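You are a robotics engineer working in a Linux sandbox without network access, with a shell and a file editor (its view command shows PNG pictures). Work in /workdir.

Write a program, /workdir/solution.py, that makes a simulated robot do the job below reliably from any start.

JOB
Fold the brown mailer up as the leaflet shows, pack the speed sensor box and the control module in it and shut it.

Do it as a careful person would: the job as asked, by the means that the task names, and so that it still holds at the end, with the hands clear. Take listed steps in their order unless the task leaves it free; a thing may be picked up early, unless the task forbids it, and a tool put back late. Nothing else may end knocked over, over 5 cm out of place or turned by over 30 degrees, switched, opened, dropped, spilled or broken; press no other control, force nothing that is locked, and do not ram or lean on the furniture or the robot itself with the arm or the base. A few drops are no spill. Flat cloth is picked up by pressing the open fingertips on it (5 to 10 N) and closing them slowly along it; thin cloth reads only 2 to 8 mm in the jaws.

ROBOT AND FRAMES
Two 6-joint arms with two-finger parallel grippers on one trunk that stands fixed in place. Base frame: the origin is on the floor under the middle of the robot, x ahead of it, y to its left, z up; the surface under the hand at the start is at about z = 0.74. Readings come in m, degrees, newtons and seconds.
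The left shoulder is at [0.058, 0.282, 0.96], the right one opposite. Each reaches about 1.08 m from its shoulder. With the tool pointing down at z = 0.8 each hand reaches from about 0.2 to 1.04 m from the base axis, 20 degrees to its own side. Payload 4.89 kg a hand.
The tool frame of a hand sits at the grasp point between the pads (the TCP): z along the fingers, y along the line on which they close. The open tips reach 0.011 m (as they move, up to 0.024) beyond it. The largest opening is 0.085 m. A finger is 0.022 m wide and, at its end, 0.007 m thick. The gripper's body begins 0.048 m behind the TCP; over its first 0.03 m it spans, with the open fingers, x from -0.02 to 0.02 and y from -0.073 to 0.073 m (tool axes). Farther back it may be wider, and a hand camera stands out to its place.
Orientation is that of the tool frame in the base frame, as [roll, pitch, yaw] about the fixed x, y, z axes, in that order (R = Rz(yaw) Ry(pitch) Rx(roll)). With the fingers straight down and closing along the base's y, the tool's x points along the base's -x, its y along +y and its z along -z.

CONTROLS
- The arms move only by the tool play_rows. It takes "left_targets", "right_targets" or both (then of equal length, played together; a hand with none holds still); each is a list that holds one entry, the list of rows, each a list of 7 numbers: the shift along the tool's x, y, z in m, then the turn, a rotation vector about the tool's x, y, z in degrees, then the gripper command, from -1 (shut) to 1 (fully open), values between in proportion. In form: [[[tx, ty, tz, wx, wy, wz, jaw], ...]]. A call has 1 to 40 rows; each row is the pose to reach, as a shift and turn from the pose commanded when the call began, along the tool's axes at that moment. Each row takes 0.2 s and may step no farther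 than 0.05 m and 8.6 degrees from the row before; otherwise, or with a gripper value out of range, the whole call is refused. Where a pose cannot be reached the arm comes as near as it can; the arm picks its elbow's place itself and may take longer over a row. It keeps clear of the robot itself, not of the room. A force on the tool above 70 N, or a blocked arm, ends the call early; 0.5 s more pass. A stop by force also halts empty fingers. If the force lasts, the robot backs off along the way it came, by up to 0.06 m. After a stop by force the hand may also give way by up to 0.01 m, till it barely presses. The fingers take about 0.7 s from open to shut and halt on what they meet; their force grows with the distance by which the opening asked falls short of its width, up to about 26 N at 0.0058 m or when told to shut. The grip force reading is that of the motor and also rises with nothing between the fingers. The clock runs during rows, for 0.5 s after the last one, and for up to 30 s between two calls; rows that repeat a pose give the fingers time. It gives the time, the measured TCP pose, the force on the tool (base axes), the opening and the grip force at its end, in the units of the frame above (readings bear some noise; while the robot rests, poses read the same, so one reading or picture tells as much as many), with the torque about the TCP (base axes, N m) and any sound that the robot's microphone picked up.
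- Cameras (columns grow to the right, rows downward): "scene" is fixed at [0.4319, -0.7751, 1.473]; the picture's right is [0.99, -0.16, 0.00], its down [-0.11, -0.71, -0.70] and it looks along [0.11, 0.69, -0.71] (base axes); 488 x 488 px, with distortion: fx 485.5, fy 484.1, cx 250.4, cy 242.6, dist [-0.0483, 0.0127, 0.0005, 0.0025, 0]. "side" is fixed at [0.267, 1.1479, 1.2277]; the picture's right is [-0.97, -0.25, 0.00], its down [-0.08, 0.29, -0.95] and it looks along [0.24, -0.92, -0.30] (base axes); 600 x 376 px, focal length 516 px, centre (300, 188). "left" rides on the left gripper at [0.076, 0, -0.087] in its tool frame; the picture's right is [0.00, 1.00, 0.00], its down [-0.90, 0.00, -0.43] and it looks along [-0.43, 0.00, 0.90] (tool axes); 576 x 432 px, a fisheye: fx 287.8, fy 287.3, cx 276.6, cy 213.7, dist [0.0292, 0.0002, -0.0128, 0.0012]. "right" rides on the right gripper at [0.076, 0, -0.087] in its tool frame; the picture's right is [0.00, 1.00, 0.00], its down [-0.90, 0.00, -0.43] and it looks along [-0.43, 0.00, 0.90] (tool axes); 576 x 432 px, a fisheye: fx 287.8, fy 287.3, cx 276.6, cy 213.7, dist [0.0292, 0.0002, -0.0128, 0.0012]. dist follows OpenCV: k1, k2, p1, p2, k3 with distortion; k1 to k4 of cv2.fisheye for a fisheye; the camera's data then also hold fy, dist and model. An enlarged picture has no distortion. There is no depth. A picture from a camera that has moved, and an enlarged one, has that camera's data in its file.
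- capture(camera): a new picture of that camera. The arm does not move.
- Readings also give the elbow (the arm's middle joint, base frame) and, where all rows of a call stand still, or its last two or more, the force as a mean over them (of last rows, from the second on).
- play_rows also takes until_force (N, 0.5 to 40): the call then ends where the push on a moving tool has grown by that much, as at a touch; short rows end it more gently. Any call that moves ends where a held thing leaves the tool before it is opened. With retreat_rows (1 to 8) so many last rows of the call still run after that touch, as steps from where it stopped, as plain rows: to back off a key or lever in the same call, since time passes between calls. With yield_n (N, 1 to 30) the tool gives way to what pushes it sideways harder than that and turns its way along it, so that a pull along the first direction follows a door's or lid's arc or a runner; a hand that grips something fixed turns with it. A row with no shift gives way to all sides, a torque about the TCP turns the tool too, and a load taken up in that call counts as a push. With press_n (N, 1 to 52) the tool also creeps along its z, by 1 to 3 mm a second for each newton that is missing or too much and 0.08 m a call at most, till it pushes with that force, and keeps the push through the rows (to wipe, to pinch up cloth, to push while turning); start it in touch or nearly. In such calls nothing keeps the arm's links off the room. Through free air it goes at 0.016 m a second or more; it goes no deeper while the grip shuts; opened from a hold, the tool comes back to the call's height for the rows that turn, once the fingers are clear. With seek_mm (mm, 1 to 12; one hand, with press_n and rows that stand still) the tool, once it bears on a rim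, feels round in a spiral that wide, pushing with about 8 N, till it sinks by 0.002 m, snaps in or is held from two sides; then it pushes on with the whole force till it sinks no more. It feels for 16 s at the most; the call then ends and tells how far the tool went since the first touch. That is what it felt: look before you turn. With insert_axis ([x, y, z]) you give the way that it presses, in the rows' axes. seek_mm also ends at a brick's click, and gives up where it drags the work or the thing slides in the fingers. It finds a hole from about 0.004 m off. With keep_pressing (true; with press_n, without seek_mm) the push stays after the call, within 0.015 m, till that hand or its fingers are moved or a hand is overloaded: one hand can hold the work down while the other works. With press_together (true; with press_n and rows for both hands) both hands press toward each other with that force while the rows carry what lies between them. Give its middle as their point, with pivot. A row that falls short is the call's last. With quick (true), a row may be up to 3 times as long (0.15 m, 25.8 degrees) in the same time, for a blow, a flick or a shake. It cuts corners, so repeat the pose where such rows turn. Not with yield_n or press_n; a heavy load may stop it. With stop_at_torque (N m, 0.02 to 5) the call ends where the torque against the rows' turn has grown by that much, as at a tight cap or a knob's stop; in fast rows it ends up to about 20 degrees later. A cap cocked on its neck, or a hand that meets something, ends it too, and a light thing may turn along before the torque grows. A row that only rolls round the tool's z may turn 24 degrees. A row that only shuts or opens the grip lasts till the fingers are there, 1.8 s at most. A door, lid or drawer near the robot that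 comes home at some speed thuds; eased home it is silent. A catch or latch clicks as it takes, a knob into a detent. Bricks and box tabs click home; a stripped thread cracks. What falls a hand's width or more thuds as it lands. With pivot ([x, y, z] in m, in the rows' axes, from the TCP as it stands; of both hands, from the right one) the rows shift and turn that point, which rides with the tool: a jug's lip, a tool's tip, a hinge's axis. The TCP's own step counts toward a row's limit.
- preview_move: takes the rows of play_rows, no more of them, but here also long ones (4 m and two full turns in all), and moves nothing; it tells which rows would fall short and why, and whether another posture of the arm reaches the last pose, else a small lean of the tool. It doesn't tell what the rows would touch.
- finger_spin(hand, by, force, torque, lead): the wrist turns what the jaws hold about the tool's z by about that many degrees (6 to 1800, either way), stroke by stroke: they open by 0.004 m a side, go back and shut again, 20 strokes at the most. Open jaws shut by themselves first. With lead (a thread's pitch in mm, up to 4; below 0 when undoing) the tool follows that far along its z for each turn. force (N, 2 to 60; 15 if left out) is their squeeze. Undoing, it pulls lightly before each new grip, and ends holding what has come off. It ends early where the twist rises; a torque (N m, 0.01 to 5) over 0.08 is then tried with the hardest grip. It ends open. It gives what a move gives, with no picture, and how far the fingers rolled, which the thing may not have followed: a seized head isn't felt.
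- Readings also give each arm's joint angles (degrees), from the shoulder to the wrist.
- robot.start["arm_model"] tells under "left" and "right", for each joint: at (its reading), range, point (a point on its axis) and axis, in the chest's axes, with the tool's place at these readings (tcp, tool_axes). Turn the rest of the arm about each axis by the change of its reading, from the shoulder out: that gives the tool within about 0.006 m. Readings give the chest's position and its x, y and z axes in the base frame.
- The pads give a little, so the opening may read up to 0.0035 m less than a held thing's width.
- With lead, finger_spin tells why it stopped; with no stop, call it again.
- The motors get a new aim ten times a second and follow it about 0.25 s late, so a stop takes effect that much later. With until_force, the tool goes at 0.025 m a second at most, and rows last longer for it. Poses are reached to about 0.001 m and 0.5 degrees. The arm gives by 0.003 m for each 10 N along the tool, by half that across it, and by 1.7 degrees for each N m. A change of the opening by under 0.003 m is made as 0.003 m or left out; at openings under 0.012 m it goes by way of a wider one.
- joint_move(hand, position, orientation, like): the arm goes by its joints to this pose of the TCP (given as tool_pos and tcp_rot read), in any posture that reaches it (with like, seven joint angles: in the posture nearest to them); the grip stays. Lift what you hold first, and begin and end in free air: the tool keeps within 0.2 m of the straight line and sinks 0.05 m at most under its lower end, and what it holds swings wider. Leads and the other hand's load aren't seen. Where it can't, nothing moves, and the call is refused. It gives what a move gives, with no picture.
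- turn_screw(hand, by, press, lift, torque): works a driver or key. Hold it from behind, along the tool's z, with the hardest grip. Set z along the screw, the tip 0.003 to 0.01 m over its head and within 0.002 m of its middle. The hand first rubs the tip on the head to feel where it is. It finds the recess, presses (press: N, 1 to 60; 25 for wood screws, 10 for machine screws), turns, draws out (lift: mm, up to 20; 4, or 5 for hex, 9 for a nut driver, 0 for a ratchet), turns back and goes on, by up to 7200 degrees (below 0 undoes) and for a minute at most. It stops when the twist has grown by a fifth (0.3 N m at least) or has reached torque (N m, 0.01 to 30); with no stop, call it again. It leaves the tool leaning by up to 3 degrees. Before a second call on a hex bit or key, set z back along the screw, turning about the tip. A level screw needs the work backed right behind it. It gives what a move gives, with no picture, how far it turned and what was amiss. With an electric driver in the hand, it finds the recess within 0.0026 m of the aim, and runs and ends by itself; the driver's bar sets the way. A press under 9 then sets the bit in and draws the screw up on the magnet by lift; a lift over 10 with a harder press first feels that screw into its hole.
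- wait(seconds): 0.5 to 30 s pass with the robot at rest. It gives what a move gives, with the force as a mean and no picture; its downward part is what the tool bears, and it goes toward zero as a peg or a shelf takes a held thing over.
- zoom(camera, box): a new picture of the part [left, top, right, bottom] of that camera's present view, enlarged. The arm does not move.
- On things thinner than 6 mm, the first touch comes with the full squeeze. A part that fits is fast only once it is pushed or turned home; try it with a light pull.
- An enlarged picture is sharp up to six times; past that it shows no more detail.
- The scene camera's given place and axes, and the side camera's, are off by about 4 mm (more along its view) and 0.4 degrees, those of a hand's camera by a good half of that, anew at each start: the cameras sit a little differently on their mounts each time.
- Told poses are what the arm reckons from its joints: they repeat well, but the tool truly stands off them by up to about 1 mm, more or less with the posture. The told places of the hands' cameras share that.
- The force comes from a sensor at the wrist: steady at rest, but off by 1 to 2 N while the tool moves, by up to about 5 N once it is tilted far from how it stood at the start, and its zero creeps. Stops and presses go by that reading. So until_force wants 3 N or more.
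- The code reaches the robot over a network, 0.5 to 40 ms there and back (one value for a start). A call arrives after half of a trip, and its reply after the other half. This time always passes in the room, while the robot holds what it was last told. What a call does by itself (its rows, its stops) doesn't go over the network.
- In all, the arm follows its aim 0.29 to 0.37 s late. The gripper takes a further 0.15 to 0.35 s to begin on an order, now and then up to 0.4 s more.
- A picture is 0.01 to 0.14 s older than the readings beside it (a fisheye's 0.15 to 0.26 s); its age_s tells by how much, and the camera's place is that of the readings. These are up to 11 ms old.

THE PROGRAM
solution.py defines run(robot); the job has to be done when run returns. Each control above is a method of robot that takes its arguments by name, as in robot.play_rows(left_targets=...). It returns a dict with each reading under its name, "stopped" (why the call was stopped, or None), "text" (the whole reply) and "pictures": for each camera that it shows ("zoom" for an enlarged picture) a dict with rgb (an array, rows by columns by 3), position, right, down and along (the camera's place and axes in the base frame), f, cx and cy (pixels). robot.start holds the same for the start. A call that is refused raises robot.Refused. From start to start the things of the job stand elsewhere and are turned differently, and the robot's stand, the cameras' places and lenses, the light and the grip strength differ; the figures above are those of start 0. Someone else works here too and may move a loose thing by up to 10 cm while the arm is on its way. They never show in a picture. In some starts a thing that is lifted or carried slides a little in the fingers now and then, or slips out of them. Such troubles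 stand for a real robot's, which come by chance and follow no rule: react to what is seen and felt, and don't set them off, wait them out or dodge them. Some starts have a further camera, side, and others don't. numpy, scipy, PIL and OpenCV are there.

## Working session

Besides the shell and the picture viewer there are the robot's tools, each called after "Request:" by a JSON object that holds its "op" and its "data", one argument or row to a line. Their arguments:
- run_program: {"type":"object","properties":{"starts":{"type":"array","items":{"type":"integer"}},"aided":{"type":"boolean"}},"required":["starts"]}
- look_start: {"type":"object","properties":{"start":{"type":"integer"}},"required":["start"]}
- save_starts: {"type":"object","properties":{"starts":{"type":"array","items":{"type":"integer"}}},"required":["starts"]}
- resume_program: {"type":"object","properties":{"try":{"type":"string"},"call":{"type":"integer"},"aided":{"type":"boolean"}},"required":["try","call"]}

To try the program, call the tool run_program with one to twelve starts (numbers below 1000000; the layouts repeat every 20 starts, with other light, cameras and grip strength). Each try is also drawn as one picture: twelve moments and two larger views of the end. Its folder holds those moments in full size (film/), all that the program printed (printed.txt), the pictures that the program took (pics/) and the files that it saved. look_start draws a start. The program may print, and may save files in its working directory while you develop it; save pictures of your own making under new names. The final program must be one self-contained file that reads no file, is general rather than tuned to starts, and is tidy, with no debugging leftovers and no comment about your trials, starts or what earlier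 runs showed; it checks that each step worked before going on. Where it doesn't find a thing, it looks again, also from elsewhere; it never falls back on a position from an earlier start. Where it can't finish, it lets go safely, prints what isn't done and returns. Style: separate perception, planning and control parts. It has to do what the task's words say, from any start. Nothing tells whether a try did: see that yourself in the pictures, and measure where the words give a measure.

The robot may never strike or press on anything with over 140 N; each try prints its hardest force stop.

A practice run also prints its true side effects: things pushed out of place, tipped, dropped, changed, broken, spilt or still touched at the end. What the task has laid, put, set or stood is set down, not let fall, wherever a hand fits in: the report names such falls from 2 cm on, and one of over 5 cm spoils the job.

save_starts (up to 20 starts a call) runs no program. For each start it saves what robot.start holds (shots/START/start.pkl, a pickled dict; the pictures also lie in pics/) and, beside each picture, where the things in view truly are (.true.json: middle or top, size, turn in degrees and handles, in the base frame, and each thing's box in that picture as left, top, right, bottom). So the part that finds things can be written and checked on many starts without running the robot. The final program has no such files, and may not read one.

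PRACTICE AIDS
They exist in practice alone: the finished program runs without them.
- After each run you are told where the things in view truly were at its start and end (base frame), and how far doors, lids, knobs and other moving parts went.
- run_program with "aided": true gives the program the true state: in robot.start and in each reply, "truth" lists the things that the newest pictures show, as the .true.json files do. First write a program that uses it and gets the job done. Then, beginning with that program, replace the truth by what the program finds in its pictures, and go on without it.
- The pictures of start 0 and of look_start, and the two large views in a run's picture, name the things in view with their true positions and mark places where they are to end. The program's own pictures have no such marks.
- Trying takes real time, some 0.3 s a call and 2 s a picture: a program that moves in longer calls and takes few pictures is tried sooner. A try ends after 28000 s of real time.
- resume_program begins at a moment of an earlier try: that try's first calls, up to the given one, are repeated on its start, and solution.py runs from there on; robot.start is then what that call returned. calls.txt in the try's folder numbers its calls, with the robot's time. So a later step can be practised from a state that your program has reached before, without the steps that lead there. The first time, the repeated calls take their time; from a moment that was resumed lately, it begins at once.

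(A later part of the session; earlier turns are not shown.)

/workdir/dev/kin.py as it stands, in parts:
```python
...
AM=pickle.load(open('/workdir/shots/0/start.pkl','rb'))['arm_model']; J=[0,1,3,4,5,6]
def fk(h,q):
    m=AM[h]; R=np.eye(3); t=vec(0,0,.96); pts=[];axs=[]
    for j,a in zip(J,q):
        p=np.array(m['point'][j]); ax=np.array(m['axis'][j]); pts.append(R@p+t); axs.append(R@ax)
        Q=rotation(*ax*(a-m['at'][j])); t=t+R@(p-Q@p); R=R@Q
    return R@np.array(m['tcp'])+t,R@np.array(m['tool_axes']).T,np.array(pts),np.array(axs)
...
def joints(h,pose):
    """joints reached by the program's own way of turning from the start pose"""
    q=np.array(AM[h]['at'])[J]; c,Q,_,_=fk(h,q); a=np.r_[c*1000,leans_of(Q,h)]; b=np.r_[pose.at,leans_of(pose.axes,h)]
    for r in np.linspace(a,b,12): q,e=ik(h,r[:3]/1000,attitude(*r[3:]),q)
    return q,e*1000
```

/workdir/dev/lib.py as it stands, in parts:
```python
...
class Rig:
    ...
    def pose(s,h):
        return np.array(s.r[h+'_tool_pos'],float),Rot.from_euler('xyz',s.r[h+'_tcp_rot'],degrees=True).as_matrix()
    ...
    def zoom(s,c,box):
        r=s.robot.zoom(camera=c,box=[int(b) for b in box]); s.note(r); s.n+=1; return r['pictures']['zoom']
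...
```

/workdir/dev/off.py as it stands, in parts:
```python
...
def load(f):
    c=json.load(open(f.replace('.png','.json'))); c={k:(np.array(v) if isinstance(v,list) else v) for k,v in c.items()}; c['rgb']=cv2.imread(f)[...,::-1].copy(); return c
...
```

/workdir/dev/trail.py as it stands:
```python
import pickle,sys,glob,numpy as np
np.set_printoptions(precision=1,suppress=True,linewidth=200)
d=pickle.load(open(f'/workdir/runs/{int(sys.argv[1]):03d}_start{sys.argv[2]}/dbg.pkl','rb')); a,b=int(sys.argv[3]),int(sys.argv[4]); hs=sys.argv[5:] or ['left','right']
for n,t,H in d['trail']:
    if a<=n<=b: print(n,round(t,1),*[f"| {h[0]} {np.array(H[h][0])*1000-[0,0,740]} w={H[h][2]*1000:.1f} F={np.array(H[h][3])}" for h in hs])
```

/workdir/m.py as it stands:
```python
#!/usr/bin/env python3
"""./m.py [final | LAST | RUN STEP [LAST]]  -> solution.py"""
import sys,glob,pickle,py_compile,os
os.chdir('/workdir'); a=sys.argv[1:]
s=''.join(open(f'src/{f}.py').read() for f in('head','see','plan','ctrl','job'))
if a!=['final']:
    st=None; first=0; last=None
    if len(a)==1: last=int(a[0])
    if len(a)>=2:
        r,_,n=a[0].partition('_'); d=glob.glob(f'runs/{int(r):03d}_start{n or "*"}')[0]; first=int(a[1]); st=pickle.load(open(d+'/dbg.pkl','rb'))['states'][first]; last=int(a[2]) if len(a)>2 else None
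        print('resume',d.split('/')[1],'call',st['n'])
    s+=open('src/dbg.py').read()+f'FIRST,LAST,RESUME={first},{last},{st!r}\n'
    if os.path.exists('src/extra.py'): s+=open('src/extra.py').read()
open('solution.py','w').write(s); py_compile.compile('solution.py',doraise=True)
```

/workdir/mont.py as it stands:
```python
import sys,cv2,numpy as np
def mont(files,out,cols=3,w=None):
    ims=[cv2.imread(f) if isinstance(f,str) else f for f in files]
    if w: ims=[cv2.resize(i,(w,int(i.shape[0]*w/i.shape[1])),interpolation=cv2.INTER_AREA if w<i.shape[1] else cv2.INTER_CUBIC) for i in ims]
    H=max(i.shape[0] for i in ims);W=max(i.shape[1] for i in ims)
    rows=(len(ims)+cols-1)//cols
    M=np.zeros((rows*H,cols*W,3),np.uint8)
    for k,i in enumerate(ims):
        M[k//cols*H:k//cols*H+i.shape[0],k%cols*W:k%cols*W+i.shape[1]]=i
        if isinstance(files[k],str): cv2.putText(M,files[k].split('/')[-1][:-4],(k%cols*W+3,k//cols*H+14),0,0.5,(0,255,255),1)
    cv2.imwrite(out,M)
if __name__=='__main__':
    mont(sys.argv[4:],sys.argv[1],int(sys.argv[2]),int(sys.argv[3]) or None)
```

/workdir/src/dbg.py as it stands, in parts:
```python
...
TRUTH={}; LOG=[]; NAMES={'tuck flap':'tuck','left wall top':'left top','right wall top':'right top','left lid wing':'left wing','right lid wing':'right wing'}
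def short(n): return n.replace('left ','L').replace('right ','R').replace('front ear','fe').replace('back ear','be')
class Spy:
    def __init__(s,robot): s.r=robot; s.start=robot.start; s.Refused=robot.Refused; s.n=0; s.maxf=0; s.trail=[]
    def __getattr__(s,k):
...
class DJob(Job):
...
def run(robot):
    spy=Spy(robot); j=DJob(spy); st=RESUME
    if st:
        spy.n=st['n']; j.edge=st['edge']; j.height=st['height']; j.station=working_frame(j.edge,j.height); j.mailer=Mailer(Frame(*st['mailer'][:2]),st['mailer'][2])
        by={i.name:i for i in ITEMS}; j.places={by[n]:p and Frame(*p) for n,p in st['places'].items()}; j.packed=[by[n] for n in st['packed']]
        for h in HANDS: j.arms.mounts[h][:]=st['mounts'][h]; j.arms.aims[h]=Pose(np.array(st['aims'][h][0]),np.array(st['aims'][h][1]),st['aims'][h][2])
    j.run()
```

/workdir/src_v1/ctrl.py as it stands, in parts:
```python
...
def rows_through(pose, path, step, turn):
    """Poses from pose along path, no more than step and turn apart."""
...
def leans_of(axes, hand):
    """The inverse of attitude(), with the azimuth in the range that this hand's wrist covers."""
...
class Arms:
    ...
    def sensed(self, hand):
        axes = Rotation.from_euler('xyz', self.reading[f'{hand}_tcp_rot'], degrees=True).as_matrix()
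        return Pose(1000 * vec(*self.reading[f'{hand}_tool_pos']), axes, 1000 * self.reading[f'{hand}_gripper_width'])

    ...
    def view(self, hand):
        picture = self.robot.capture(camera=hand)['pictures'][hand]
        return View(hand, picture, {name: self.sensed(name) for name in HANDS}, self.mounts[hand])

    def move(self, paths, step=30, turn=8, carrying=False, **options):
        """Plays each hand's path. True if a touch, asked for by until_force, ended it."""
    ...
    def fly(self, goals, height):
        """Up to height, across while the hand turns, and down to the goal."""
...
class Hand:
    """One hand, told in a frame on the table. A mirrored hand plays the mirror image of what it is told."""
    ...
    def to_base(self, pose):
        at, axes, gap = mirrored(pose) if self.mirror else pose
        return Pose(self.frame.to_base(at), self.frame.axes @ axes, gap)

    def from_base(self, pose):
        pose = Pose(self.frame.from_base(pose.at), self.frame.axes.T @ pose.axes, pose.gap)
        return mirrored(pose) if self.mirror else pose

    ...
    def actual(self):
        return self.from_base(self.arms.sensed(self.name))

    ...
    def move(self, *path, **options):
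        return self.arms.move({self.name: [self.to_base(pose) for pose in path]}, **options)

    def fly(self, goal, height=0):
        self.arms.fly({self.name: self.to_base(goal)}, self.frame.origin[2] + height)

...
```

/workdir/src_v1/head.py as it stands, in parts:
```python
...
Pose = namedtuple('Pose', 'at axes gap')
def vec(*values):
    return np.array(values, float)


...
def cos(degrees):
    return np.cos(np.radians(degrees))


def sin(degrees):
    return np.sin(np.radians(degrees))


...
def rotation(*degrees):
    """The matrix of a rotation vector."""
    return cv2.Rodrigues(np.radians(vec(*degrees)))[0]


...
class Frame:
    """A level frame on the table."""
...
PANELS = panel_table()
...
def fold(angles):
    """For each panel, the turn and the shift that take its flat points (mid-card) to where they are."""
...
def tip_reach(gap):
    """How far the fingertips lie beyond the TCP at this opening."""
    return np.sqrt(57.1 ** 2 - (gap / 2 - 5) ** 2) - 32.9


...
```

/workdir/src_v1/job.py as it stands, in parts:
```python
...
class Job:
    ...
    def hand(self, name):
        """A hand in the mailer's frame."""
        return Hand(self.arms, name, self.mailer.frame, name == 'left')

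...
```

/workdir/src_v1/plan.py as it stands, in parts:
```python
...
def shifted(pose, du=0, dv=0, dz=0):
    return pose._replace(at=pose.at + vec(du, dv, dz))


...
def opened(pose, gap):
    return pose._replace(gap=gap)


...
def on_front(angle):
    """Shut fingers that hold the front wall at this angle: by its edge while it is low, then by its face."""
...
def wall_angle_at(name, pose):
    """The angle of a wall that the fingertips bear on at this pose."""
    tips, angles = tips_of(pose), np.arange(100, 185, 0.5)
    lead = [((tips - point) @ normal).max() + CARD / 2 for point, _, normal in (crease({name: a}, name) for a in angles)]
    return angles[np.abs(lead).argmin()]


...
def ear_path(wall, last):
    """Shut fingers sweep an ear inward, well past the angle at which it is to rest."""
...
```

```bash
cd /workdir && python3 dev/trail.py 40 3 160 222; python3 mont.py v/a.png 3 520 runs/040_start11/film/$(ls runs/040_start11/film | tail -1) runs/040_start6/film/$(ls runs/040_start6/film | tail -1) runs/040_start3/film/$(ls runs/040_start3/film | tail -1); ls runs/040_start11/film
```

```text
160 289.9 | l [398.4 101.8 106.1] w=30.0 F=[ 0.6  1.2 -2.9] | r [372.7 -48.1  49.4] w=0.0 F=[-1.2  0.9  5.4]
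161 292.2 | l [398.4 101.8 106.2] w=30.0 F=[ 0.8  0.8 -2.4] | r [371.9 -47.9  50.7] w=12.0 F=[-1.4  1.4  2.5]
162 293.7 | l [398.4 101.8 106.1] w=30.0 F=[ 1.   1.4 -2.2] | r [363.9 -48.3  65.6] w=12.0 F=[-0.1  0.5 -0.4]
163 295.2 | l [398.4 101.8 106.1] w=30.0 F=[ 0.6  0.8 -2.7] | r [329.9 -50.2 138.4] w=12.0 F=[-1.   1.6 -0.2]
164 302.3 | l [498.3 208.  275.9] w=85.2 F=[ 1.2  1.5 -3.1] | r [ 500.8 -209.3  272.9] w=84.7 F=[ 0.6  1.2 -1.1]
167 305.7 | l [452.6  62.8  78.2] w=0.0 F=[ 0.5  1.2 -1.7] | r [ 501.  -209.5  273.6] w=84.7 F=[ 0.2  0.5 -1.1]
169 307.0 | l [452.6  62.9  36. ] w=0.0 F=[ 0.8  1.3 -1.8] | r [ 501.1 -209.3  273.6] w=84.7 F=[-0.1  0.6 -0.9]
170 308.7 | l [452.5  62.8  25.7] w=0.0 F=[-0.4  1.5  6.3] | r [ 500.9 -209.3  273.7] w=84.7 F=[-0.2  0.6 -0.8]
171 309.8 | l [452.3  62.9  25. ] w=0.0 F=[-1.   2.1 20.3] | r [ 500.7 -209.3  273.8] w=84.7 F=[-0.3  0.6 -0.8]
172 310.9 | l [452.2  63.1  24.7] w=0.0 F=[-3.3  4.  35.6] | r [ 500.5 -209.3  273.9] w=84.7 F=[-0.6  0.4 -0.4]
173 312.0 | l [452.2  63.2  24.5] w=0.0 F=[-6.   5.8 43.6] | r [ 500.4 -209.   274.1] w=84.7 F=[-0.1  0.4 -1.1]
174 319.5 | l [452.4  63.1  24.5] w=0.0 F=[-5.   4.9 43.7] | r [339.9 -56.1  92.3] w=0.0 F=[-0.2  1.1 -0.1]
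175 322.0 | l [452.5  63.   24.5] w=0.0 F=[-5.2  5.1 44. ] | r [353.5 -52.7  61.1] w=0.0 F=[-0.7  0.8 -0.2]
176 326.9 | l [452.6  63.   24.5] w=0.0 F=[-4.4  5.1 43.5] | r [413.8 -42.1  49.3] w=0.0 F=[-9.2 -1.9  7.9]
177 327.8 | l [452.8  62.9  24.5] w=0.0 F=[-3.6  5.2 43.4] | r [415.6 -42.   48.1] w=0.0 F=[-10.3  -1.1   7.2]
178 331.5 | l [452.9  63.2  24.7] w=0.0 F=[-3.9  4.6 43.7] | r [387.  -46.8  69. ] w=0.0 F=[-1.1  2.   0.5]
179 333.8 | l [452.9  63.2  24.7] w=0.0 F=[-3.8  4.8 43.7] | r [358.1 -51.7  63.1] w=0.0 F=[-0.2  1.2  0.3]
180 335.1 | l [452.9  63.2  24.7] w=0.0 F=[-3.5  4.7 43.5] | r [348.3 -54.1 122.8] w=0.0 F=[-0.3  1.2  0.1]
181 336.6 | l [453.1  62.6  25.3] w=0.0 F=[0.3 0.7 7.4] | r [348.7 -53.3 122.8] w=0.0 F=[-0.6  1.5 -0.1]
182 337.9 | l [452.3  62.5  92.8] w=0.0 F=[ 0.7  1.  -2.4] | r [348.7 -53.3 122.7] w=0.0 F=[-0.5  1.2  0.2]
183 346.1 | l [498.1 209.7 277.6] w=84.7 F=[ 1.1  1.4 -3. ] | r [ 500.3 -208.9  275.8] w=85.2 F=[ 1.   1.1 -0.6]
186 351.3 | l [387.3 152.1  73.8] w=44.9 F=[ 1.6  1.7 -3. ] | r [ 500.1 -209.2  276.2] w=85.2 F=[0.8 1.  0.3]
188 352.6 | l [388.  152.4  32.4] w=44.9 F=[ 1.2  1.2 -2.7] | r [ 500.  -209.   276.2] w=85.2 F=[0.6 0.8 0.2]
189 354.3 | l [387.7 152.7  24.7] w=46.3 F=[ 0.2  0.6 20.9] | r [ 499.7 -209.1  276.4] w=85.2 F=[0.4 0.8 0. ]
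190 356.1 | l [387.7 152.8  24.2] w=47.3 F=[-1.1 -0.2 38.1] | r [ 499.7 -209.5  276.4] w=85.2 F=[0.3 1.2 0. ]
191 359.4 | l [387.7 152.8  24.3] w=47.3 F=[-1.1  0.1 38.3] | r [ 660.2 -151.3   99.9] w=0.0 F=[-0.2 -1.6  0.1]
192 361.9 | l [387.7 152.8  24.3] w=47.3 F=[-0.3 -0.6 38.2] | r [590.4  59.6  80. ] w=0.0 F=[ 0.1 -1.7 -0.5]
193 369.8 | l [387.7 152.9  24.3] w=47.3 F=[-0.9  0.1 38.9] | r [454.1  45.5  52.7] w=0.0 F=[ 8.5 -0.7 10. ]
194 371.7 | l [386.7 152.1  24.5] w=47.3 F=[-4.  -0.4 39.4] | r [444.7  43.1  48.4] w=0.0 F=[17.8  0.1 16.2]
195 373.0 | l [386.7 152.1  24.5] w=47.3 F=[-3.5 -0.2 39.5] | r [442.8  42.7  45.1] w=0.0 F=[15.3 -2.2 25.2]
196 374.1 | l [386.7 152.1  24.5] w=47.3 F=[-3.6 -0.3 39.2] | r [441.4  42.6  42.8] w=0.0 F=[10.6 -2.8 26. ]
197 377.9 | l [386.7 152.1  24.5] w=47.3 F=[-4.  -0.7 38.6] | r [480.9  50.3  69.2] w=0.0 F=[-0.5 -0.8  0. ]
198 379.3 | l [386.7 152.1  24.5] w=47.5 F=[-4.3 -0.4 39.3] | r [549.2  62.3  78.8] w=0.0 F=[-1.1 -1.3 -0.4]
199 380.8 | l [387.1 152.3  28.3] w=43.9 F=[ 1.1  1.5 -3.5] | r [549.6  62.5  78.6] w=0.0 F=[-1.  -1.1 -0.6]
200 381.7 | l [387.2 152.4  28.4] w=43.9 F=[ 1.2  1.4 -3.7] | r [549.6  62.5  78.6] w=0.0 F=[-0.7 -1.  -0.7]
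201 383.0 | l [387.5 152.6  98.4] w=43.9 F=[ 1.1  1.  -3.7] | r [549.5  62.6  78.6] w=0.0 F=[ 0.  -1.4 -0.2]
202 387.7 | l [498.9 209.5 276.9] w=85.2 F=[ 1.1  1.6 -3.2] | r [ 498.  -210.2  277.1] w=85.2 F=[ 0.   1.2 -0.5]
205 392.3 | l [365.1  64.5 117.2] w=35.5 F=[ 0.5  1.7 -2.3] | r [ 498.  -210.2  277.1] w=85.2 F=[0.3 1.3 0.1]
207 394.2 | l [369.4  34.7  54. ] w=35.5 F=[ 1.1  1.9 -1.8] | r [ 498.1 -210.3  277.1] w=85.2 F=[0.3 1.  0. ]
208 395.9 | l [369.5  34.7  55.7] w=2.9 F=[0.5 1.6 3.3] | r [ 497.9 -210.2  277.1] w=85.2 F=[ 0.2  0.8 -0.4]
209 399.2 | l [369.5  34.7  55.6] w=2.9 F=[0.8 1.9 2.5] | r [ 547.  -128.8   75.9] w=0.0 F=[ 0.9 -0.3 -0.5]
210 407.1 | l [362.1  41.1  53.8] w=6.0 F=[-18.2  25.3   5.6] | r [462.2 -65.7  46.2] w=0.0 F=[ 18.4 -28.3   9.3]
211 410.8 | l [367.1  34.1  52.2] w=7.9 F=[-2.6 -0.3 -2.1] | r [ 461.4 -113.2   41.3] w=0.0 F=[4.  3.5 0.9]
212 412.3 | l [369.   34.9  53.2] w=2.9 F=[ 0.8  1.8 -2.2] | r [ 454.9 -159.1   92.7] w=0.0 F=[ 0.5  2.1 -0.4]
213 416.0 | l [369.1  35.   53.2] w=2.9 F=[ 0.3  1.7 -1.7] | r [ 337.5 -103.5   97.7] w=0.0 F=[-0.9  0.9 -0.2]
214 423.5 | l [368.8  35.1  53.4] w=2.9 F=[-0.9  2.4 -1.9] | r [404.9 -63.8  56.8] w=0.0 F=[ 0.6 -0.8 -0.9]
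215 427.2 | l [369.   34.9  53.2] w=2.9 F=[ 0.6  1.8 -2. ] | r [ 406.6 -114.2   58. ] w=0.0 F=[-0.5  0.5  0.1]
216 428.5 | l [368.9  34.9  53.2] w=2.9 F=[ 0.7  1.5 -2.1] | r [ 391.1 -123.7  125. ] w=0.0 F=[-1.1  1.1 -0.2]
217 430.1 | l [368.9  34.9  53.2] w=36.0 F=[ 0.5  1.6 -2. ] | r [ 390.6 -124.2  125. ] w=0.0 F=[-0.7  1.   0.8]
218 431.6 | l [364.3  68.4 125.6] w=36.0 F=[ 0.7  1.5 -2.2] | r [ 390.6 -124.1  125. ] w=0.0 F=[-0.7  1.   0.5]
219 435.9 | l [499.  210.5 276.6] w=85.2 F=[ 1.   1.3 -3.6] | r [ 498.1 -210.4  277.3] w=85.2 F=[-0.2  0.9 -0.6]
222 438.8 | l [498.9 210.4 276.6] w=85.2 F=[ 0.9  1.5 -3.6] | r [ 498.1 -210.5  277.3] w=85.2 F=[-0.3  0.9 -0.5]
00_0s.png
01_28s.png
02_46s.png
03_71s.png
04_92s.png
05_111s.png
06_131s.png
07_158s.png
08_192s.png
09_242s.png
10_291s.png
11_334s.png
```

```bash
cd /workdir && python3 dev/trail.py 40 3 145 160; echo; python3 dev/trail.py 40 1 1 0 2>/dev/null; python3 dev/trail.py 38 1 170 186; ls runs/040_start3/film; python3 mont.py v/a.png 3 480 runs/040_start11/film/11* runs/040_start6/film/11* runs/040_start3/film/07* runs/040_start3/film/08* runs/040_start3/film/09* runs/040_start3/film/10*
```

```text
146 257.4 | l [422.6  50.8  78.5] w=0.0 F=[ 0.7  1.3 -1.5] | r [ 498.4 -209.5  276.9] w=85.2 F=[0.7 1.  0. ]
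148 258.7 | l [423.2  50.6  36.8] w=0.0 F=[ 0.4  1.4 -1.7] | r [ 498.3 -209.4  276.9] w=85.2 F=[ 0.9  1.  -0.4]
149 260.4 | l [423.1  50.5  25.8] w=0.0 F=[0.  1.3 5.1] | r [ 498.2 -209.3  276.9] w=85.2 F=[ 0.8  1.1 -0.1]
150 261.5 | l [423.2  50.8  25.1] w=0.0 F=[-1.8  1.1 21.2] | r [ 498.  -209.3  277. ] w=85.2 F=[ 1.4  1.  -0.1]
151 262.6 | l [423.1  50.9  24.8] w=0.0 F=[-3.9  2.  35. ] | r [ 497.7 -209.7  277.2] w=85.2 F=[1.1 0.9 0. ]
152 263.6 | l [422.8  51.2  24.5] w=0.0 F=[-4.   2.6 45. ] | r [ 497.5 -209.7  277.2] w=85.2 F=[ 1.2  1.2 -0.3]
153 271.1 | l [423.   51.1  24.5] w=0.0 F=[-3.8  2.1 45. ] | r [261.3 -53.8  39.4] w=0.0 F=[-0.6  0.9  0.8]
154 273.6 | l [423.   51.1  24.5] w=0.0 F=[-3.4  2.7 44.9] | r [272.5 -52.7   9.4] w=0.0 F=[-5.1 -0.1  0.7]
155 282.2 | l [423.2  51.1  24.6] w=0.0 F=[-2.9  2.3 44.4] | r [369.3 -47.9  50.5] w=0.0 F=[-8.1 -0.7  8.4]
156 283.4 | l [424.4  51.4  25.8] w=4.8 F=[-0.7  6.3  6.2] | r [373.1 -48.2  49.5] w=0.0 F=[-1.7  2.   6.5]
157 285.4 | l [424.6  51.3  25.9] w=18.0 F=[1.6 0.4 0.2] | r [372.7 -48.2  49.8] w=0.0 F=[-2.1  0.8  6.8]
158 286.9 | l [424.4  51.   26.4] w=31.2 F=[1.  0.1 0.1] | r [372.7 -48.2  49.8] w=0.0 F=[-2.3  1.2  6.5]
159 288.4 | l [419.1  60.9  40.3] w=30.0 F=[ 1.1  0.6 -2.5] | r [372.8 -48.1  49.4] w=0.0 F=[-1.3  1.   5.5]
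160 289.9 | l [398.4 101.8 106.1] w=30.0 F=[ 0.6  1.2 -2.9] | r [372.7 -48.1  49.4] w=0.0 F=[-1.2  0.9  5.4]

171 284.0 | l [527.7  49.7  78.4] w=0.0 F=[ 1.2 -0.8  0.2] | r [ 599.2 -210.2  276.4] w=85.3 F=[0.7 0.9 0.7]
173 285.3 | l [528.1  49.8  36.3] w=0.0 F=[ 1.3 -0.7  0.4] | r [ 599.2 -210.2  276.3] w=85.3 F=[0.7 0.8 0.6]
174 286.9 | l [528.   50.   26.1] w=0.0 F=[-0.1 -0.5 10.3] | r [ 599.  -210.2  276.5] w=85.3 F=[0.5 0.8 0.6]
175 288.0 | l [528.   50.1  25.6] w=0.0 F=[-1.8  0.1 24.5] | r [ 598.8 -210.2  276.6] w=85.3 F=[0.7 0.8 0.4]
176 289.1 | l [527.7  50.1  25.4] w=0.0 F=[-3.5  1.1 36.1] | r [ 598.7 -210.2  276.7] w=85.3 F=[0.6 1.1 0.3]
177 290.1 | l [527.7  50.2  25.2] w=0.0 F=[-4.7  1.8 45.4] | r [ 598.5 -210.2  276.8] w=85.3 F=[0.4 0.7 0.6]
178 297.6 | l [527.9  50.1  25.2] w=0.0 F=[-4.7  1.5 45.5] | r [366.2 -52.5  38.8] w=0.0 F=[-0.5 -0.8  0.2]
179 300.1 | l [527.9  50.1  25.2] w=0.0 F=[-3.9  1.2 45. ] | r [377.3 -52.    8.4] w=0.0 F=[-2.4 -0.7 -0.2]
180 308.5 | l [528.4  50.   25.3] w=0.0 F=[-2.2  1.  44.4] | r [474.4 -49.2  50.5] w=0.0 F=[-8.2 -3.6  8.2]
181 310.4 | l [530.3  50.3  25.3] w=0.0 F=[ 2.8  1.  43.9] | r [486.8 -48.1  42.5] w=0.0 F=[-9.2 -5.   9.1]
182 313.7 | l [530.4  50.3  25.3] w=0.0 F=[ 2.3  0.8 44.3] | r [446.3 -50.1  68.5] w=0.0 F=[ 0.5 -0.8 -1. ]
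183 316.0 | l [530.4  50.3  25.3] w=0.0 F=[ 2.4  0.7 43.9] | r [416.3 -50.7  63.1] w=0.0 F=[ 1.1 -0.5 -0.4]
184 317.3 | l [530.4  50.2  25.3] w=0.0 F=[ 2.5  1.1 44.2] | r [406.5 -51.1 123.1] w=0.0 F=[ 1.5 -1.6 -1. ]
185 318.7 | l [529.3  50.3  26.2] w=0.0 F=[ 5.1 -0.9  9.3] | r [407.  -51.  122.8] w=0.0 F=[ 1.4 -1.4 -0.9]
186 320.0 | l [527.6  50.2  92.3] w=0.0 F=[ 1.2 -1.  -0.6] | r [406.8 -50.8 122.8] w=0.0 F=[ 1.5 -1.3 -0.7]
00_0s.png
01_37s.png
02_58s.png
03_85s.png
04_103s.png
05_133s.png
06_161s.png
07_203s.png
08_246s.png
09_306s.png
10_370s.png
11_462s.png
```

View /workdir/v/a.png

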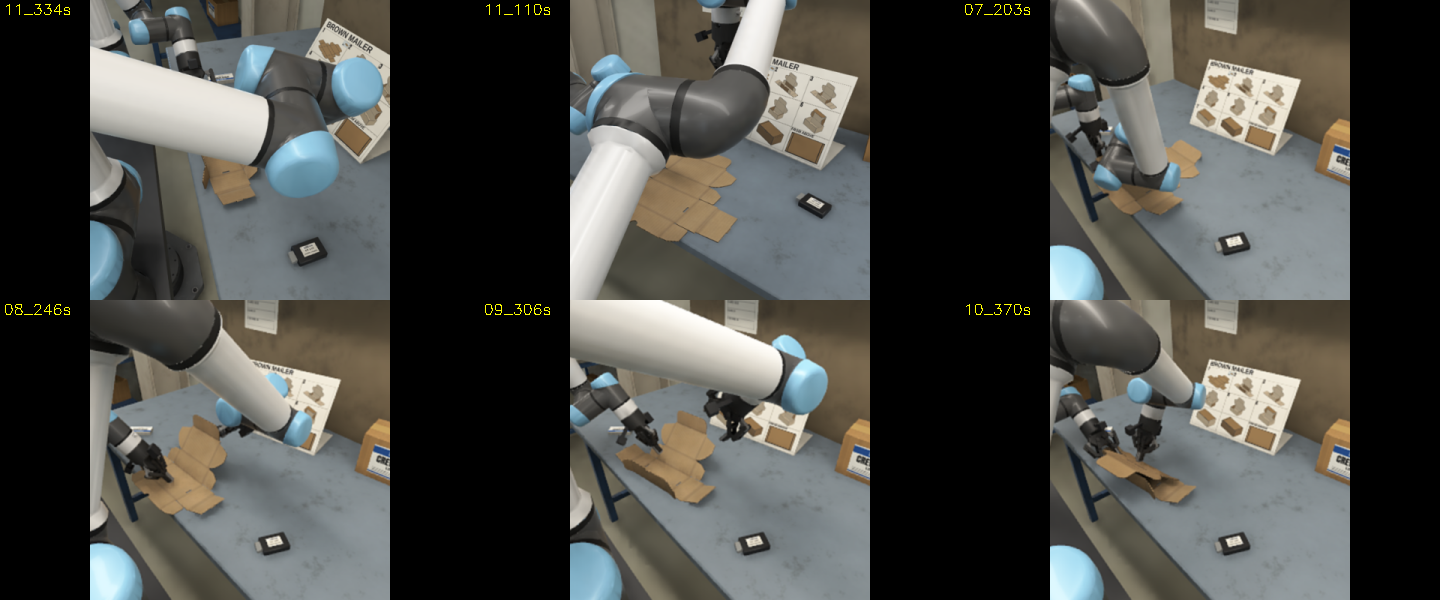

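```bash
cd /workdir && python3 - <<'E'
exec(open('/workdir/dev/kin.py').read())
for run,calls,h in(('040_start11',(184,187),'left'),('040_start6',(63,),'right'),('040_start3',(186,189),'left')):
    d=pickle.load(open(f'runs/{run}/dbg.pkl','rb'))
    for n,t,H in d['trail']:
        if n in calls:
            p=Pose(1000*vec(*H[h][0]),Rotation.from_euler('xyz',H[h][1],degrees=True).as_matrix(),0); q,e=joints(h,p); print(run,n,p.at,leans_of(p.axes,h),q,round(e,1)); print(fk(h,q)[2]*1000)
print(AM['right']['point'],AM['right']['axis'],AM['right']['at'])
E
grep -n "187 \|188 \|189 " runs/040_start11/calls.txt; ls runs/040_start11
```

```text
040_start11 184 [ 453.6  210.4 1017.2] [  7.9  39.9 179.8] [-10.9  -6.9 119.4  94.6  52.9 -17.1] 0.0
[[  60.   420.   960. ]
 [  86.   284.5  960. ]
 [  11.5  403.5 1382. ]
 [ 367.   471.8 1231.6]
 [ 391.   347.  1231.6]
 [ 471.7  301.1 1125. ]]
040_start11 187 [325.7 153.1 844.5] [ -3.3  44.9 274. ] [ -8.9  -2.4 159.4 152.3  45.2  83.2] 0.1
[[  60.   420.   960. ]
 [  81.2  283.6  960. ]
 [  43.9  410.4 1384.6]
 [ 195.2  434.  1023.8]
 [ 214.7  308.5 1023.8]
 [ 318.3  253.3  945. ]]
040_start6 63 [ 822.9    2.1 1016.6] [-0.2 -0.5 92.4] [ 20.   65.9   5.6  71.8  89.6 107.6] 0.1
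[[  60.  -420.   960. ]
 [  12.8 -290.3  960. ]
 [ 422.2 -280.7 1133.5]
 [ 771.5 -153.6 1257.9]
 [ 728.   -34.2 1257.9]
 [ 822.3    0.8 1158.6]]
040_start3 186 [387.3 152.1 813.8] [ -8.3  43.9 280.4] [ -6.6  17.  154.5 175.5  45.4  95.5] 0.1
[[  60.   420.   960. ]
 [  75.9  282.9  960. ]
 [ 184.1  427.4 1366.5]
 [ 241.8  434.   978.8]
 [ 256.5  307.9  978.8]
 [ 368.7  250.3  914.8]]
040_start3 189 [387.7 152.7 764.7] [ -8.4  44.6 280.4] [ -7.2  32.8 154.4 190.7  44.7  94.8] 0.1
[[  60.   420.   960. ]
 [  77.2  283.1  960. ]
 [ 289.2  441.7 1317.3]
 [ 240.7  435.6  928.4]
 [ 256.6  309.6  928.4]
 [ 368.8  252.1  864.4]]
[[0.06, -0.42, 0.0], [0.0738, -0.2827, 0.0], [0.0738, -0.2827, 0.0], [0.0791, -0.4149, 0.4246], [0.463, -0.4535, 0.3554], [0.4757, -0.3271, 0.3554], [0.5752, -0.3372, 0.2554]] [[0.0, 0.0, 1.0], [0.1001, 0.995, 0.0], [0.0, 0.0, 0.0], [0.1001, 0.995, 0.0], [-0.1001, -0.995, 0.0], [-0.995, 0.1001, 0.0], [0.0, -0.0002, -1.0]] [-5.74, 2.49, 0.0, 97.67, 100.17, 90.01, -5.72]
187:187 326.8 s play_rows
188:188 328.3 s play_rows
189:189 329.1 s play_rows
calls.txt
dbg.pkl
film
film.png
pics
printed.txt
solution.py
```

```bash
cd /workdir && ls runs/040_start3/pics | grep png | tr '\n' ' '; cat runs/040_start3/pics/203_left.json; echo; ls runs/038_start1/pics | grep png | head -20 | tr '\n' ' '; grep capture runs/038_start1/calls.txt | sed -n 18,30p | tr '\n' ' '; python3 - <<'E'
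import pickle
d=pickle.load(open('/workdir/runs/040_start3/dbg.pkl','rb'))
for l in d['log'][-6:]:
    print(l['n'],{k:(v.get('now'),v['n']) for k,v in l['truth'].items() if k in('back','lid','front')})
print(d['log'][-1]['truth']['back'],d['log'][-1]['truth']['lid'])
E
```

```text
000_left.png 000_right.png 000_scene.png 000_side.png 002_left.png 003_right.png 005_left.png 006_right.png 009_left.png 020_left.png 024_right.png 035_right.png 040_right.png 055_left.png 056_right.png 060_right.png 076_left.png 077_right.png 080_left.png 081_right.png 084_left.png 085_right.png 087_left.png 088_right.png 091_left.png 092_right.png 093_left.png 094_right.png 096_right.png 113_left.png 114_right.png 117_right.png 133_left.png 134_right.png 136_left.png 153_left.png 154_right.png 156_right.png 172_left.png 173_right.png 175_right.png 196_left.png 197_right.png 200_right.png 218_left.png 219_right.png 221_right.png 238_left.png 239_right.png 242_right.png 257_left.png 258_right.png 261_left.png 262_right.png 264_right.png 269_left.png 270_right.png 272_right.png 
107_right.png 110_left.png 111_right.png 113_left.png 114_right.png 117_left.png 118_right.png 120_left.png 121_right.png 122_left.png 123_right.png 126_right.png 143_left.png 144_right.png 147_right.png 163_left.png 164_right.png 166_left.png 182_left.png 183_right.png 87 133.1 s capture 89 137.3 s capture 90 137.4 s capture 92 144.1 s capture 93 144.1 s capture 95 147.1 s capture 96 147.1 s capture 98 152.4 s capture 99 152.4 s capture 100 152.8 s capture 101 152.8 s capture 103 156.1 s capture 118 184.2 s capture 166 {'front': (84.4, 163), 'back': (46.5, 163), 'lid': (0.4, 166)}
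185 {'front': (86.6, 182), 'back': (46.5, 182), 'lid': (0.4, 185)}
204 {'front': (71.5, 201), 'back': (88.1, 201), 'lid': (-0.1, 204)}
221 {'front': (86.9, 218), 'back': (83.8, 218), 'lid': (-14.8, 221)}
224 {'front': (86.9, 218), 'back': (83.8, 218), 'lid': (-14.8, 224)}
232 {'front': (86.9, 229), 'back': (83.8, 229), 'lid': (-14.8, 232)}
{'name': 'brown mailer back wall', 'centre': [0.478, 0.023, 0.772], 'moves': 'turns', 'axis': [0.14, -0.99, 0.0], 'pivot': [0.475, 0.023, 0.742], 'now': 83.8, 'shut_open': [90.0, 0.0], 'n': 229} {'name': 'brown mailer lid', 'centre': [0.499, 0.026, 0.848], 'moves': 'turns', 'axis': [0.14, -0.99, 0.0], 'pivot': [0.481, 0.024, 0.801], 'now': -14.8, 'shut_open': [90.0, 0.0], 'n': 232}cat: runs/040_start3/pics/203_left.json: No such file or directory
```

```bash
cd /workdir && cat >> dev/kin.py <<'E'
import functools
from scipy.spatial import cKDTree
A=vec
def unit(v): return v/np.linalg.norm(v)
def boxpts(c,h,R=np.eye(3),st=3.):
    ax=[np.linspace(-a,a,max(2,int(2*a/st)+2)) for a in h]; G=np.stack(np.meshgrid(*ax,indexing='ij'),-1).reshape(-1,3)
    G=G[(np.abs(np.abs(G)-np.array(h))<1e-6).any(1)]; return G@R.T+c
def link(a,b,hx,hw):
    d=A(0,b[0]-a[0],b[1]-a[1]); L=np.linalg.norm(d); d/=L
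    return boxpts(A(0,(a[0]+b[0])/2,(a[1]+b[1])/2),(hx,hw,L/2+hw*.7),np.column_stack([A(1,0,0),np.cross(d,A(1,0,0)),d]))
@functools.lru_cache(None)
def handpts(g):
    e=tip_reach(g); h=g/2; P={}
    pad=boxpts(A(0,h+3.5,e-18.75),(11,3.5,18.75),st=2); q=np.stack([np.abs(pad[:,0])-6.5,pad[:,2]-(e-4.5)],1); pad=pad[~((q>0).all(1)&(np.linalg.norm(q,axis=1)>4.5))]
    pb=(np.interp(g,[0,46,85],[56.5,64,66]),np.interp(g,[0,46,85],[-63,-74,-88]))
    f={'pad':pad,'fback':boxpts(A(0,h+9.75,e-22),(7,2.75,15),st=2),'knuckle':np.vstack([link((h+7,e-43),(h+25.5,e-48.5),14.5,6)]),
       'coupler':np.vstack([link((h+25.5,e-48.5),pb,16,6.5),link(pb,(30,-82),6,6)]),'link':link((h+7,e-45),(12.7,-76),18,6)}
    for k,v in f.items(): P[k+'+']=v; P[k+'-']=v*A(1,-1,1)
    P['palm']=np.vstack([boxpts(A(0,0,-58),(15,24,10)),boxpts(A(0,0,-86),(15,42,18))])
    P['body']=np.array([(39*cos(a),39*sin(a),z) for a in range(0,360,6) for z in range(-200,-102,4)]+[(r*cos(a),r*sin(a),-103) for a in range(0,360,10) for r in(20,28,34)])
    P['cam']=np.vstack([boxpts(A(82,0,-99),(13.5,13,13.5),rotation(0,-25,0)),boxpts(A(56,0,-114),(20,5,4),rotation(0,-27,0))])
    P['block']=boxpts(A(-42,0,-102),(12,20,19))
    names=np.concatenate([[k]*len(v) for k,v in P.items()]); return np.vstack(list(P.values()))[::2],names[::2]
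def caps(h,q):
    c,Q,P,X=fk(h,q); w=c-.242*Q[:,2]; ax=unit(P[0]-P[1])
    return {k:(a*1000,b*1000,r) for k,(a,b,r) in {'upper':(P[1],P[2]-ax*.131,58),'elbow':(P[2]-ax*.15,P[2]+ax*.02,60),'fore':(P[2],P[3],45),'w1':(P[3]+ax*.02,P[4],45),
            'w2':(P[4]+unit(P[4]-w)*.02,w,42),'w3':(w-Q[:,2]*.02,w+Q[:,2]*.06,42)}.items()},P*1000
def segpts(a,b,n=10): return a+(b-a)*np.linspace(0,1,n)[:,None]
def polysd(poly,P):
    a=np.array(poly,float); b=np.roll(a,-1,0); d=b-a; r=P[:,None]-a; t=np.clip((r*d).sum(-1)/(d*d).sum(-1),0,1); dist=np.linalg.norm(r-t[...,None]*d,axis=-1).min(1)
    c=((a[:,1]>P[:,None,1])!=(b[:,1]>P[:,None,1]))&(P[:,None,0]<a[:,0]+(P[:,None,1]-a[:,1])*d[:,0]/np.where(d[:,1]==0,1e-9,d[:,1]))
    return np.where(c.sum(1)%2==1,-dist,dist)
def card_clear(pose,F,lim=10):
    """{(part,panel): clearance} of a hand pose in the mailer frame"""
    pts,nm=handpts(int(round(np.clip(pose.gap,0,85)))); X=pts@pose.axes.T+pose.at; out={}
    k=X[:,2].argmin()
    if X[k,2]<lim: out[nm[k].rstrip('+-'),'table']=X[k,2]
    if X[k,2]>280: return out
    for n,(T,t) in F.items():
        L=(X-t)@T; o=np.array(PANELS[n][3]); near=(np.abs(L[:,2])<lim+2)&(L[:,:2]>o.min(0)-lim).all(1)&(L[:,:2]<o.max(0)+lim).all(1)
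        if near.any():
            sd=polysd(o,L[near,:2]); dz=np.abs(L[near,2])-1.5
            d=np.where((sd<0)&(dz<0),sd,np.hypot(np.maximum(sd,0),np.maximum(dz,0)))
            for part in set(nm[near][d<lim]): key=part.rstrip('+-'),n; out[key]=min(out.get(key,99),d[nm[near]==part].min())
    return out
def sh(n): return n.replace('left ','L').replace('right ','R').replace('front ear','fe').replace('back ear','be')
def path_clear(items,lim=8,skip=(),tag=''):
    """items: (label,pose,angles)"""
    w={}
    for lab,p,a in items:
        for k,d in card_clear(p,fold(a),lim).items():
            if k[0] in('pad','fback') and k[1] in skip: continue
            if d<w.get(k,(99,))[0]: w[k]=d,lab
    if tag is not None: print(tag,' '.join(f'{a}|{sh(b)}:{d:.0f}@{l:.0f}' for (a,b),(d,l) in sorted(w.items(),key=lambda x:x[1][0])))
    return min([d for d,_ in w.values()]+[lim])
E
python3 - <<'E'
exec(open('/workdir/dev/kin.py').read())
for back in(78,84,88,92,96):
  for lid in (0,):
    a={'front':90,'back':back,'lid':lid,'tuck':35,'right inner':25,'right front ear':-30}
    P=ear_path('back',165)
    path_clear([(t,p,{**a,'right back ear':max(t,-27)}) for t,p in P],14,('right back ear',),f'back {back}')
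a={'front':90,'back':88,'lid':0,'tuck':35,'right inner':25,'right front ear':-30,'right back ear':-27}
g=shifted(P[0][1],40,10,40)
path_clear([(z,shifted(g,dz=z),a) for z in range(0,200,10)],30,(),'descent')
path_clear([(i,p,a) for i,p in enumerate(rows_through(g,[P[0][1]],5,5))],30,(),'entry')
d=pickle.load(open('runs/040_start3/dbg.pkl','rb')); F=Frame(*d['states'][9]['mailer'][:2]); print(d['states'][9]['mailer'])
for n,t,H in d['trail']:
    if 209<=n<=211:
        p=Hand(None,'right',F,False).from_base(Pose(1000*vec(*H['right'][0]),Rotation.from_euler('xyz',H['right'][1],degrees=True).as_matrix(),0)); print(n,p.at,leans_of(p.axes,'left'))
print(g.at,leans_of(g.axes,'left'),P[-1][1].at)
E
```

```text
back 78 coupler|Rwing:-2@-55 knuckle|Rbe:2@-55 link|Rbe:5@-55 pad|Router:13@28 knuckle|Rwing:13@-55 pad|base:13@165
back 84 knuckle|Rbe:5@-55 coupler|Rwing:5@0 link|Rbe:6@-55 pad|back:12@165 pad|Router:13@28 pad|base:13@165
back 88 knuckle|Rbe:6@-48 link|Rbe:6@-55 coupler|Rwing:7@7 pad|back:10@165 pad|Router:13@28 pad|base:13@165 fback|back:13@165
back 92 coupler|Rwing:8@14 link|Rbe:8@-55 pad|back:8@165 knuckle|Rbe:8@-48 fback|back:12@165 pad|Router:13@28 pad|base:13@165
back 96 pad|back:6@165 block|Rwing:7@165 coupler|Rwing:7@21 link|Rbe:10@-55 fback|back:10@165 knuckle|Rbe:10@-41 pad|Router:13@28 link|back:13@165 pad|base:13@165 link|lid:14@165
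descent pad|Rbe:23@0 pad|Rwing:27@70 fback|Rbe:29@0 fback|Rwing:30@60
entry link|Rbe:6@11 knuckle|Rbe:7@11 pad|Rbe:8@5 fback|Rbe:12@6 coupler|Rbe:14@11 pad|table:15@11 coupler|Rwing:17@11 pad|back:22@11 knuckle|Rwing:23@11 fback|back:24@11 pad|Router:30@11
([425.7943841944544, 4.362169186178469, 740.0], -81.88483297604118, {'tuck': 28.895336382953648, 'right inner': 23.559735117857475, 'left inner': 22.6533473635044, 'back': 81.49115422332595, 'lid': 11.33391496039251, 'front': 72.72788216672207, 'left front ear': -16.80780047034778, 'right front ear': -16.26732870862784, 'left back ear': -15.136138120885313, 'right back ear': -18.80827288070476})
209 [148.9 101.2  75.9] [ 49.8  20.1 300.3]
210 [74.5 26.2 46.2] [ 33.4 -31.1 271.4]
211 [121.4  18.7  41.3] [ 39.7 -10.9 311.8]
[148.4 101.8  75.5] [ 50.  20. 300.] [65.  22.1 39.8]
```

```bash
cd /workdir && cat > src/extra.py <<'E'
def fold_ears(self,side):
    r=self.arms.robot
    holder=self.hand('left'); self.arms.aims['left']=opened(self.arms.sensed('left'),0); hand=self.hand('right')
    self.views=[self.arms.view('right')]; r.capture(camera='scene'); r.capture(camera='side')
    print({k:(v.get('now'),v['centre'],v.get('pivot')) for k,v in TRUTH.items()})
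    path=ear_path('back',165); hand.fly(shifted(path[0][1],40,10,40),190)
    for a,p in path[:14]:
        hand.move(p,step=15); r.capture(camera='scene')
        print(round(a),hand.force,{short(k):v.get('now') for k,v in TRUTH.items() if v['n']==r.n and k in('back','lid','front','right wing','right back ear')})
DJob.fold_ears=fold_ears
E
./m.py 40_3 9 10; sed -i "s/spy.n=st\['n'\]/spy.n=st['n']/" src/dbg.py
```

```text
resume 040_start3 call 204
```

Request:
{"op": "resume_program", "data": {
  "try": "040_start3",
  "call": 208,
  "aided": true
}}

```text
start 3: the program crashed; ended at 396 s after 3 calls; force stops 1, the hardest at 70 N; side effects: wj mailer front is still touched; picture: runs/041_start3/film.png
truly, at the start (base frame, m): brown mailer middle [0.479, -0.133, 0.741], turned -9.0 degrees; speed sensor box middle [0.424, 0.299, 0.749], turned 138.0 degrees; brown mailer inside top [0.479, -0.129, 0.743], turned -9.0 degrees; control module middle [0.499, -0.314, 0.749], turned 153.0 degrees; brown mailer tuck flap middle [0.517, 0.101, 0.741], turned to -0.0 degrees (shut 90.0, open 0.0); brown mailer lid middle [0.504, 0.026, 0.741], turned to -0.0 degrees (shut 90.0, open 0.0); brown mailer right lid wing middle [0.602, 0.01, 0.741], turned to 0.0 degrees (shut 90.0, open 0.0); brown mailer left lid wing middle [0.407, 0.042, 0.741], turned to 0.0 degrees (shut 90.0, open 0.0); brown mailer back wall middle [0.492, -0.053, 0.741], turned to -0.0 degrees (shut 90.0, open 0.0); brown mailer right back ear middle [0.598, -0.071, 0.741], turned to 0.0 degrees (shut 90.0, open 0.0); brown mailer left back ear middle [0.385, -0.037, 0.741], turned to 0.0 degrees (shut 90.0, open 0.0); brown mailer right front ear middle [0.572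, -0.23, 0.741], turned to -0.0 degrees (shut 90.0, open 0.0); crew four box middle [0.99, -0.5, 0.82], turned -82.0 degrees; brown mailer front wall middle [0.466, -0.214, 0.741], turned to 0.0 degrees (shut 90.0, open 0.0); brown mailer right inner wall middle [0.661, -0.163, 0.741], turned to -0.0 degrees (shut 90.0, open 0.0); brown mailer right wall top middle [0.629, -0.158, 0.741], turned to -0.0 degrees (shut 90.0, open 0.0)
truly, at the end (base frame, m): brown mailer middle [0.428, -0.009, 0.742], turned -82.0 degrees; speed sensor box middle [0.451, 0.383, 0.749], turned 138.0 degrees; brown mailer inside top [0.432, -0.008, 0.743], turned -82.0 degrees; control module middle [0.447, -0.412, 0.749], turned 154.0 degrees; brown mailer front wall middle [0.377, -0.016, 0.771], turned to 89.8 degrees (shut 90.0, open 0.0); brown mailer left front ear middle [0.357, 0.089, 0.77], turned to -11.6 degrees (shut 90.0, open 0.0); brown mailer left outer wall middle [0.411, 0.109, 0.742], turned to 0.0 degrees (shut 90.0, open 0.0); brown mailer back wall middle [0.484, -0.001, 0.771], turned to 80.7 degrees (shut 90.0, open 0.0); brown mailer left wall top middle [0.407, 0.142, 0.742], turned to 0.9 degrees (shut 90.0, open 0.0); brown mailer left back ear middle [0.478, 0.105, 0.768], turned to -25.6 degrees (shut 90.0, open 0.0); brown mailer left lid wing middle [0.483, 0.099, 0.85], turned to 0.1 degrees (shut 90.0, open 0.0); brown mailer lid middle [0.497, 0.001, 0.85], turned to -0.6 degrees (shut 90.0, open 0.0); brown mailer left inner wall middle [0.403, 0.171, 0.754], turned to 24.4 degrees (shut 90.0, open 0.0); brown mailer right front ear middle [0.387, -0.123, 0.77], turned to -11.6 degrees (shut 90.0, open 0.0); brown mailer tuck flap middle [0.494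, 0.001, 0.923], turned to 35.4 degrees (shut 90.0, open 0.0); brown mailer right outer wall middle [0.444, -0.126, 0.742], turned to 0.0 degrees (shut 90.0, open 0.0)
truly, parts that move: brown mailer tuck flap turns from 90 (shut) to 0 (open) degrees: -0 at the start, -0 to 58.9 on the way, 35.4 at the end; brown mailer lid turns from 90 (shut) to 0 (open) degrees: -0 at the start, -3.6 to 10.1 on the way, -0.6 at the end; brown mailer right lid wing turns from 90 (shut) to 0 (open) degrees: 0 at the start, 0 to 0.1 on the way, 0.1 at the end; brown mailer left lid wing turns from 90 (shut) to 0 (open) degrees: 0 at the start, 0 to 0.1 on the way, 0.1 at the end; brown mailer back wall turns from 90 (shut) to 0 (open) degrees: -0 at the start, -0 to 154.7 on the way, 80.7 at the end; brown mailer right back ear turns from 90 (shut) to 0 (open) degrees: 0 at the start, -47.5 to 0.1 on the way, -25.6 at the end; brown mailer left back ear turns from 90 (shut) to 0 (open) degrees: 0 at the start, -47.5 to 0.1 on the way, -25.6 at the end; brown mailer right front ear turns from 90 (shut) to 0 (open) degrees: -0 at the start, -37 to -0 on the way, -11.6 at the end
Traceback (most recent call last):
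  File "solution.py", line 1442, in attempt
    try: return super().attempt(what,how,*a)
                ~~~~~~~~~~~~~~~^^^^^^^^^^^^^
  File "solution.py", line 1361, in attempt
    return how(*arguments)
  File "solution.py", line 1458, in fold_ears
    print({k:(v.get('now'),v['centre'],v.get('pivot')) for k,v in TRUTH.items()})
                           ~^^^^^^^^^^
KeyError: 'centre'

During handling of the above exception, another exception occurred:

Traceback (most recent call last):
  File "solution.py", line 1452, in run
    j.run()
    ~~~~~^^
  File "solution.py", line 1370, in run
    self.attempt(*remaining[0])
    ~~~~~~~~~~~~^^^^^^^^^^^^^^^
  File "solution.py", line 1444, in attempt
    print(f'{k} {what[:22]} t={getattr(spy,"t",0):.0f} F={spy.maxf:.0f}'); pickle.dump(dict(states=STATES,log=LOG,trail=spy.trail),open('dbg.pkl','wb'))
                              ^^^^^^^^^^^^^^^^^^^^^^^^
TypeError: unsupported format string passed to function.__format__
```

```bash
cd /workdir && sed -i 's/t={getattr(spy,"t",0):.0f}/t={spy.t:.0f}/; s/s.n=0; s.maxf=0;/s.n=0; s.t=0; s.maxf=0;/' src/dbg.py && cat > src/extra.py <<'E'
def fold_front(self):
    r=self.arms.robot
    holder=self.hand('left'); hand=self.hand('right'); self.arms.aims['right']=hand.to_base(on_front(150))
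    print(holder.actual.at,hand.actual.at)
    for a in (152,154,156,158,160,162,164,166,168,170):
        try: hand.move(on_front(a))
        except Trouble as t: print(t); break
        finally:
            r.capture(camera='scene'); r.capture(camera='side')
            print(a,wall_angle_at('front',opened(hand.actual,0)),holder.actual.at,holder.force,vec(*self.arms.reading['left_ft_torque'])*10,hand.force,{short(k):v.get('now') for k,v in TRUTH.items() if v['n']>=r.n-1 and k in('front','left front ear','right front ear','left outer')})
    r.zoom(camera='side',box=[200,100,500,300])
DJob.fold_front=fold_front
E
./m.py 40_3 7 8
```

```text
resume 040_start3 call 145
```

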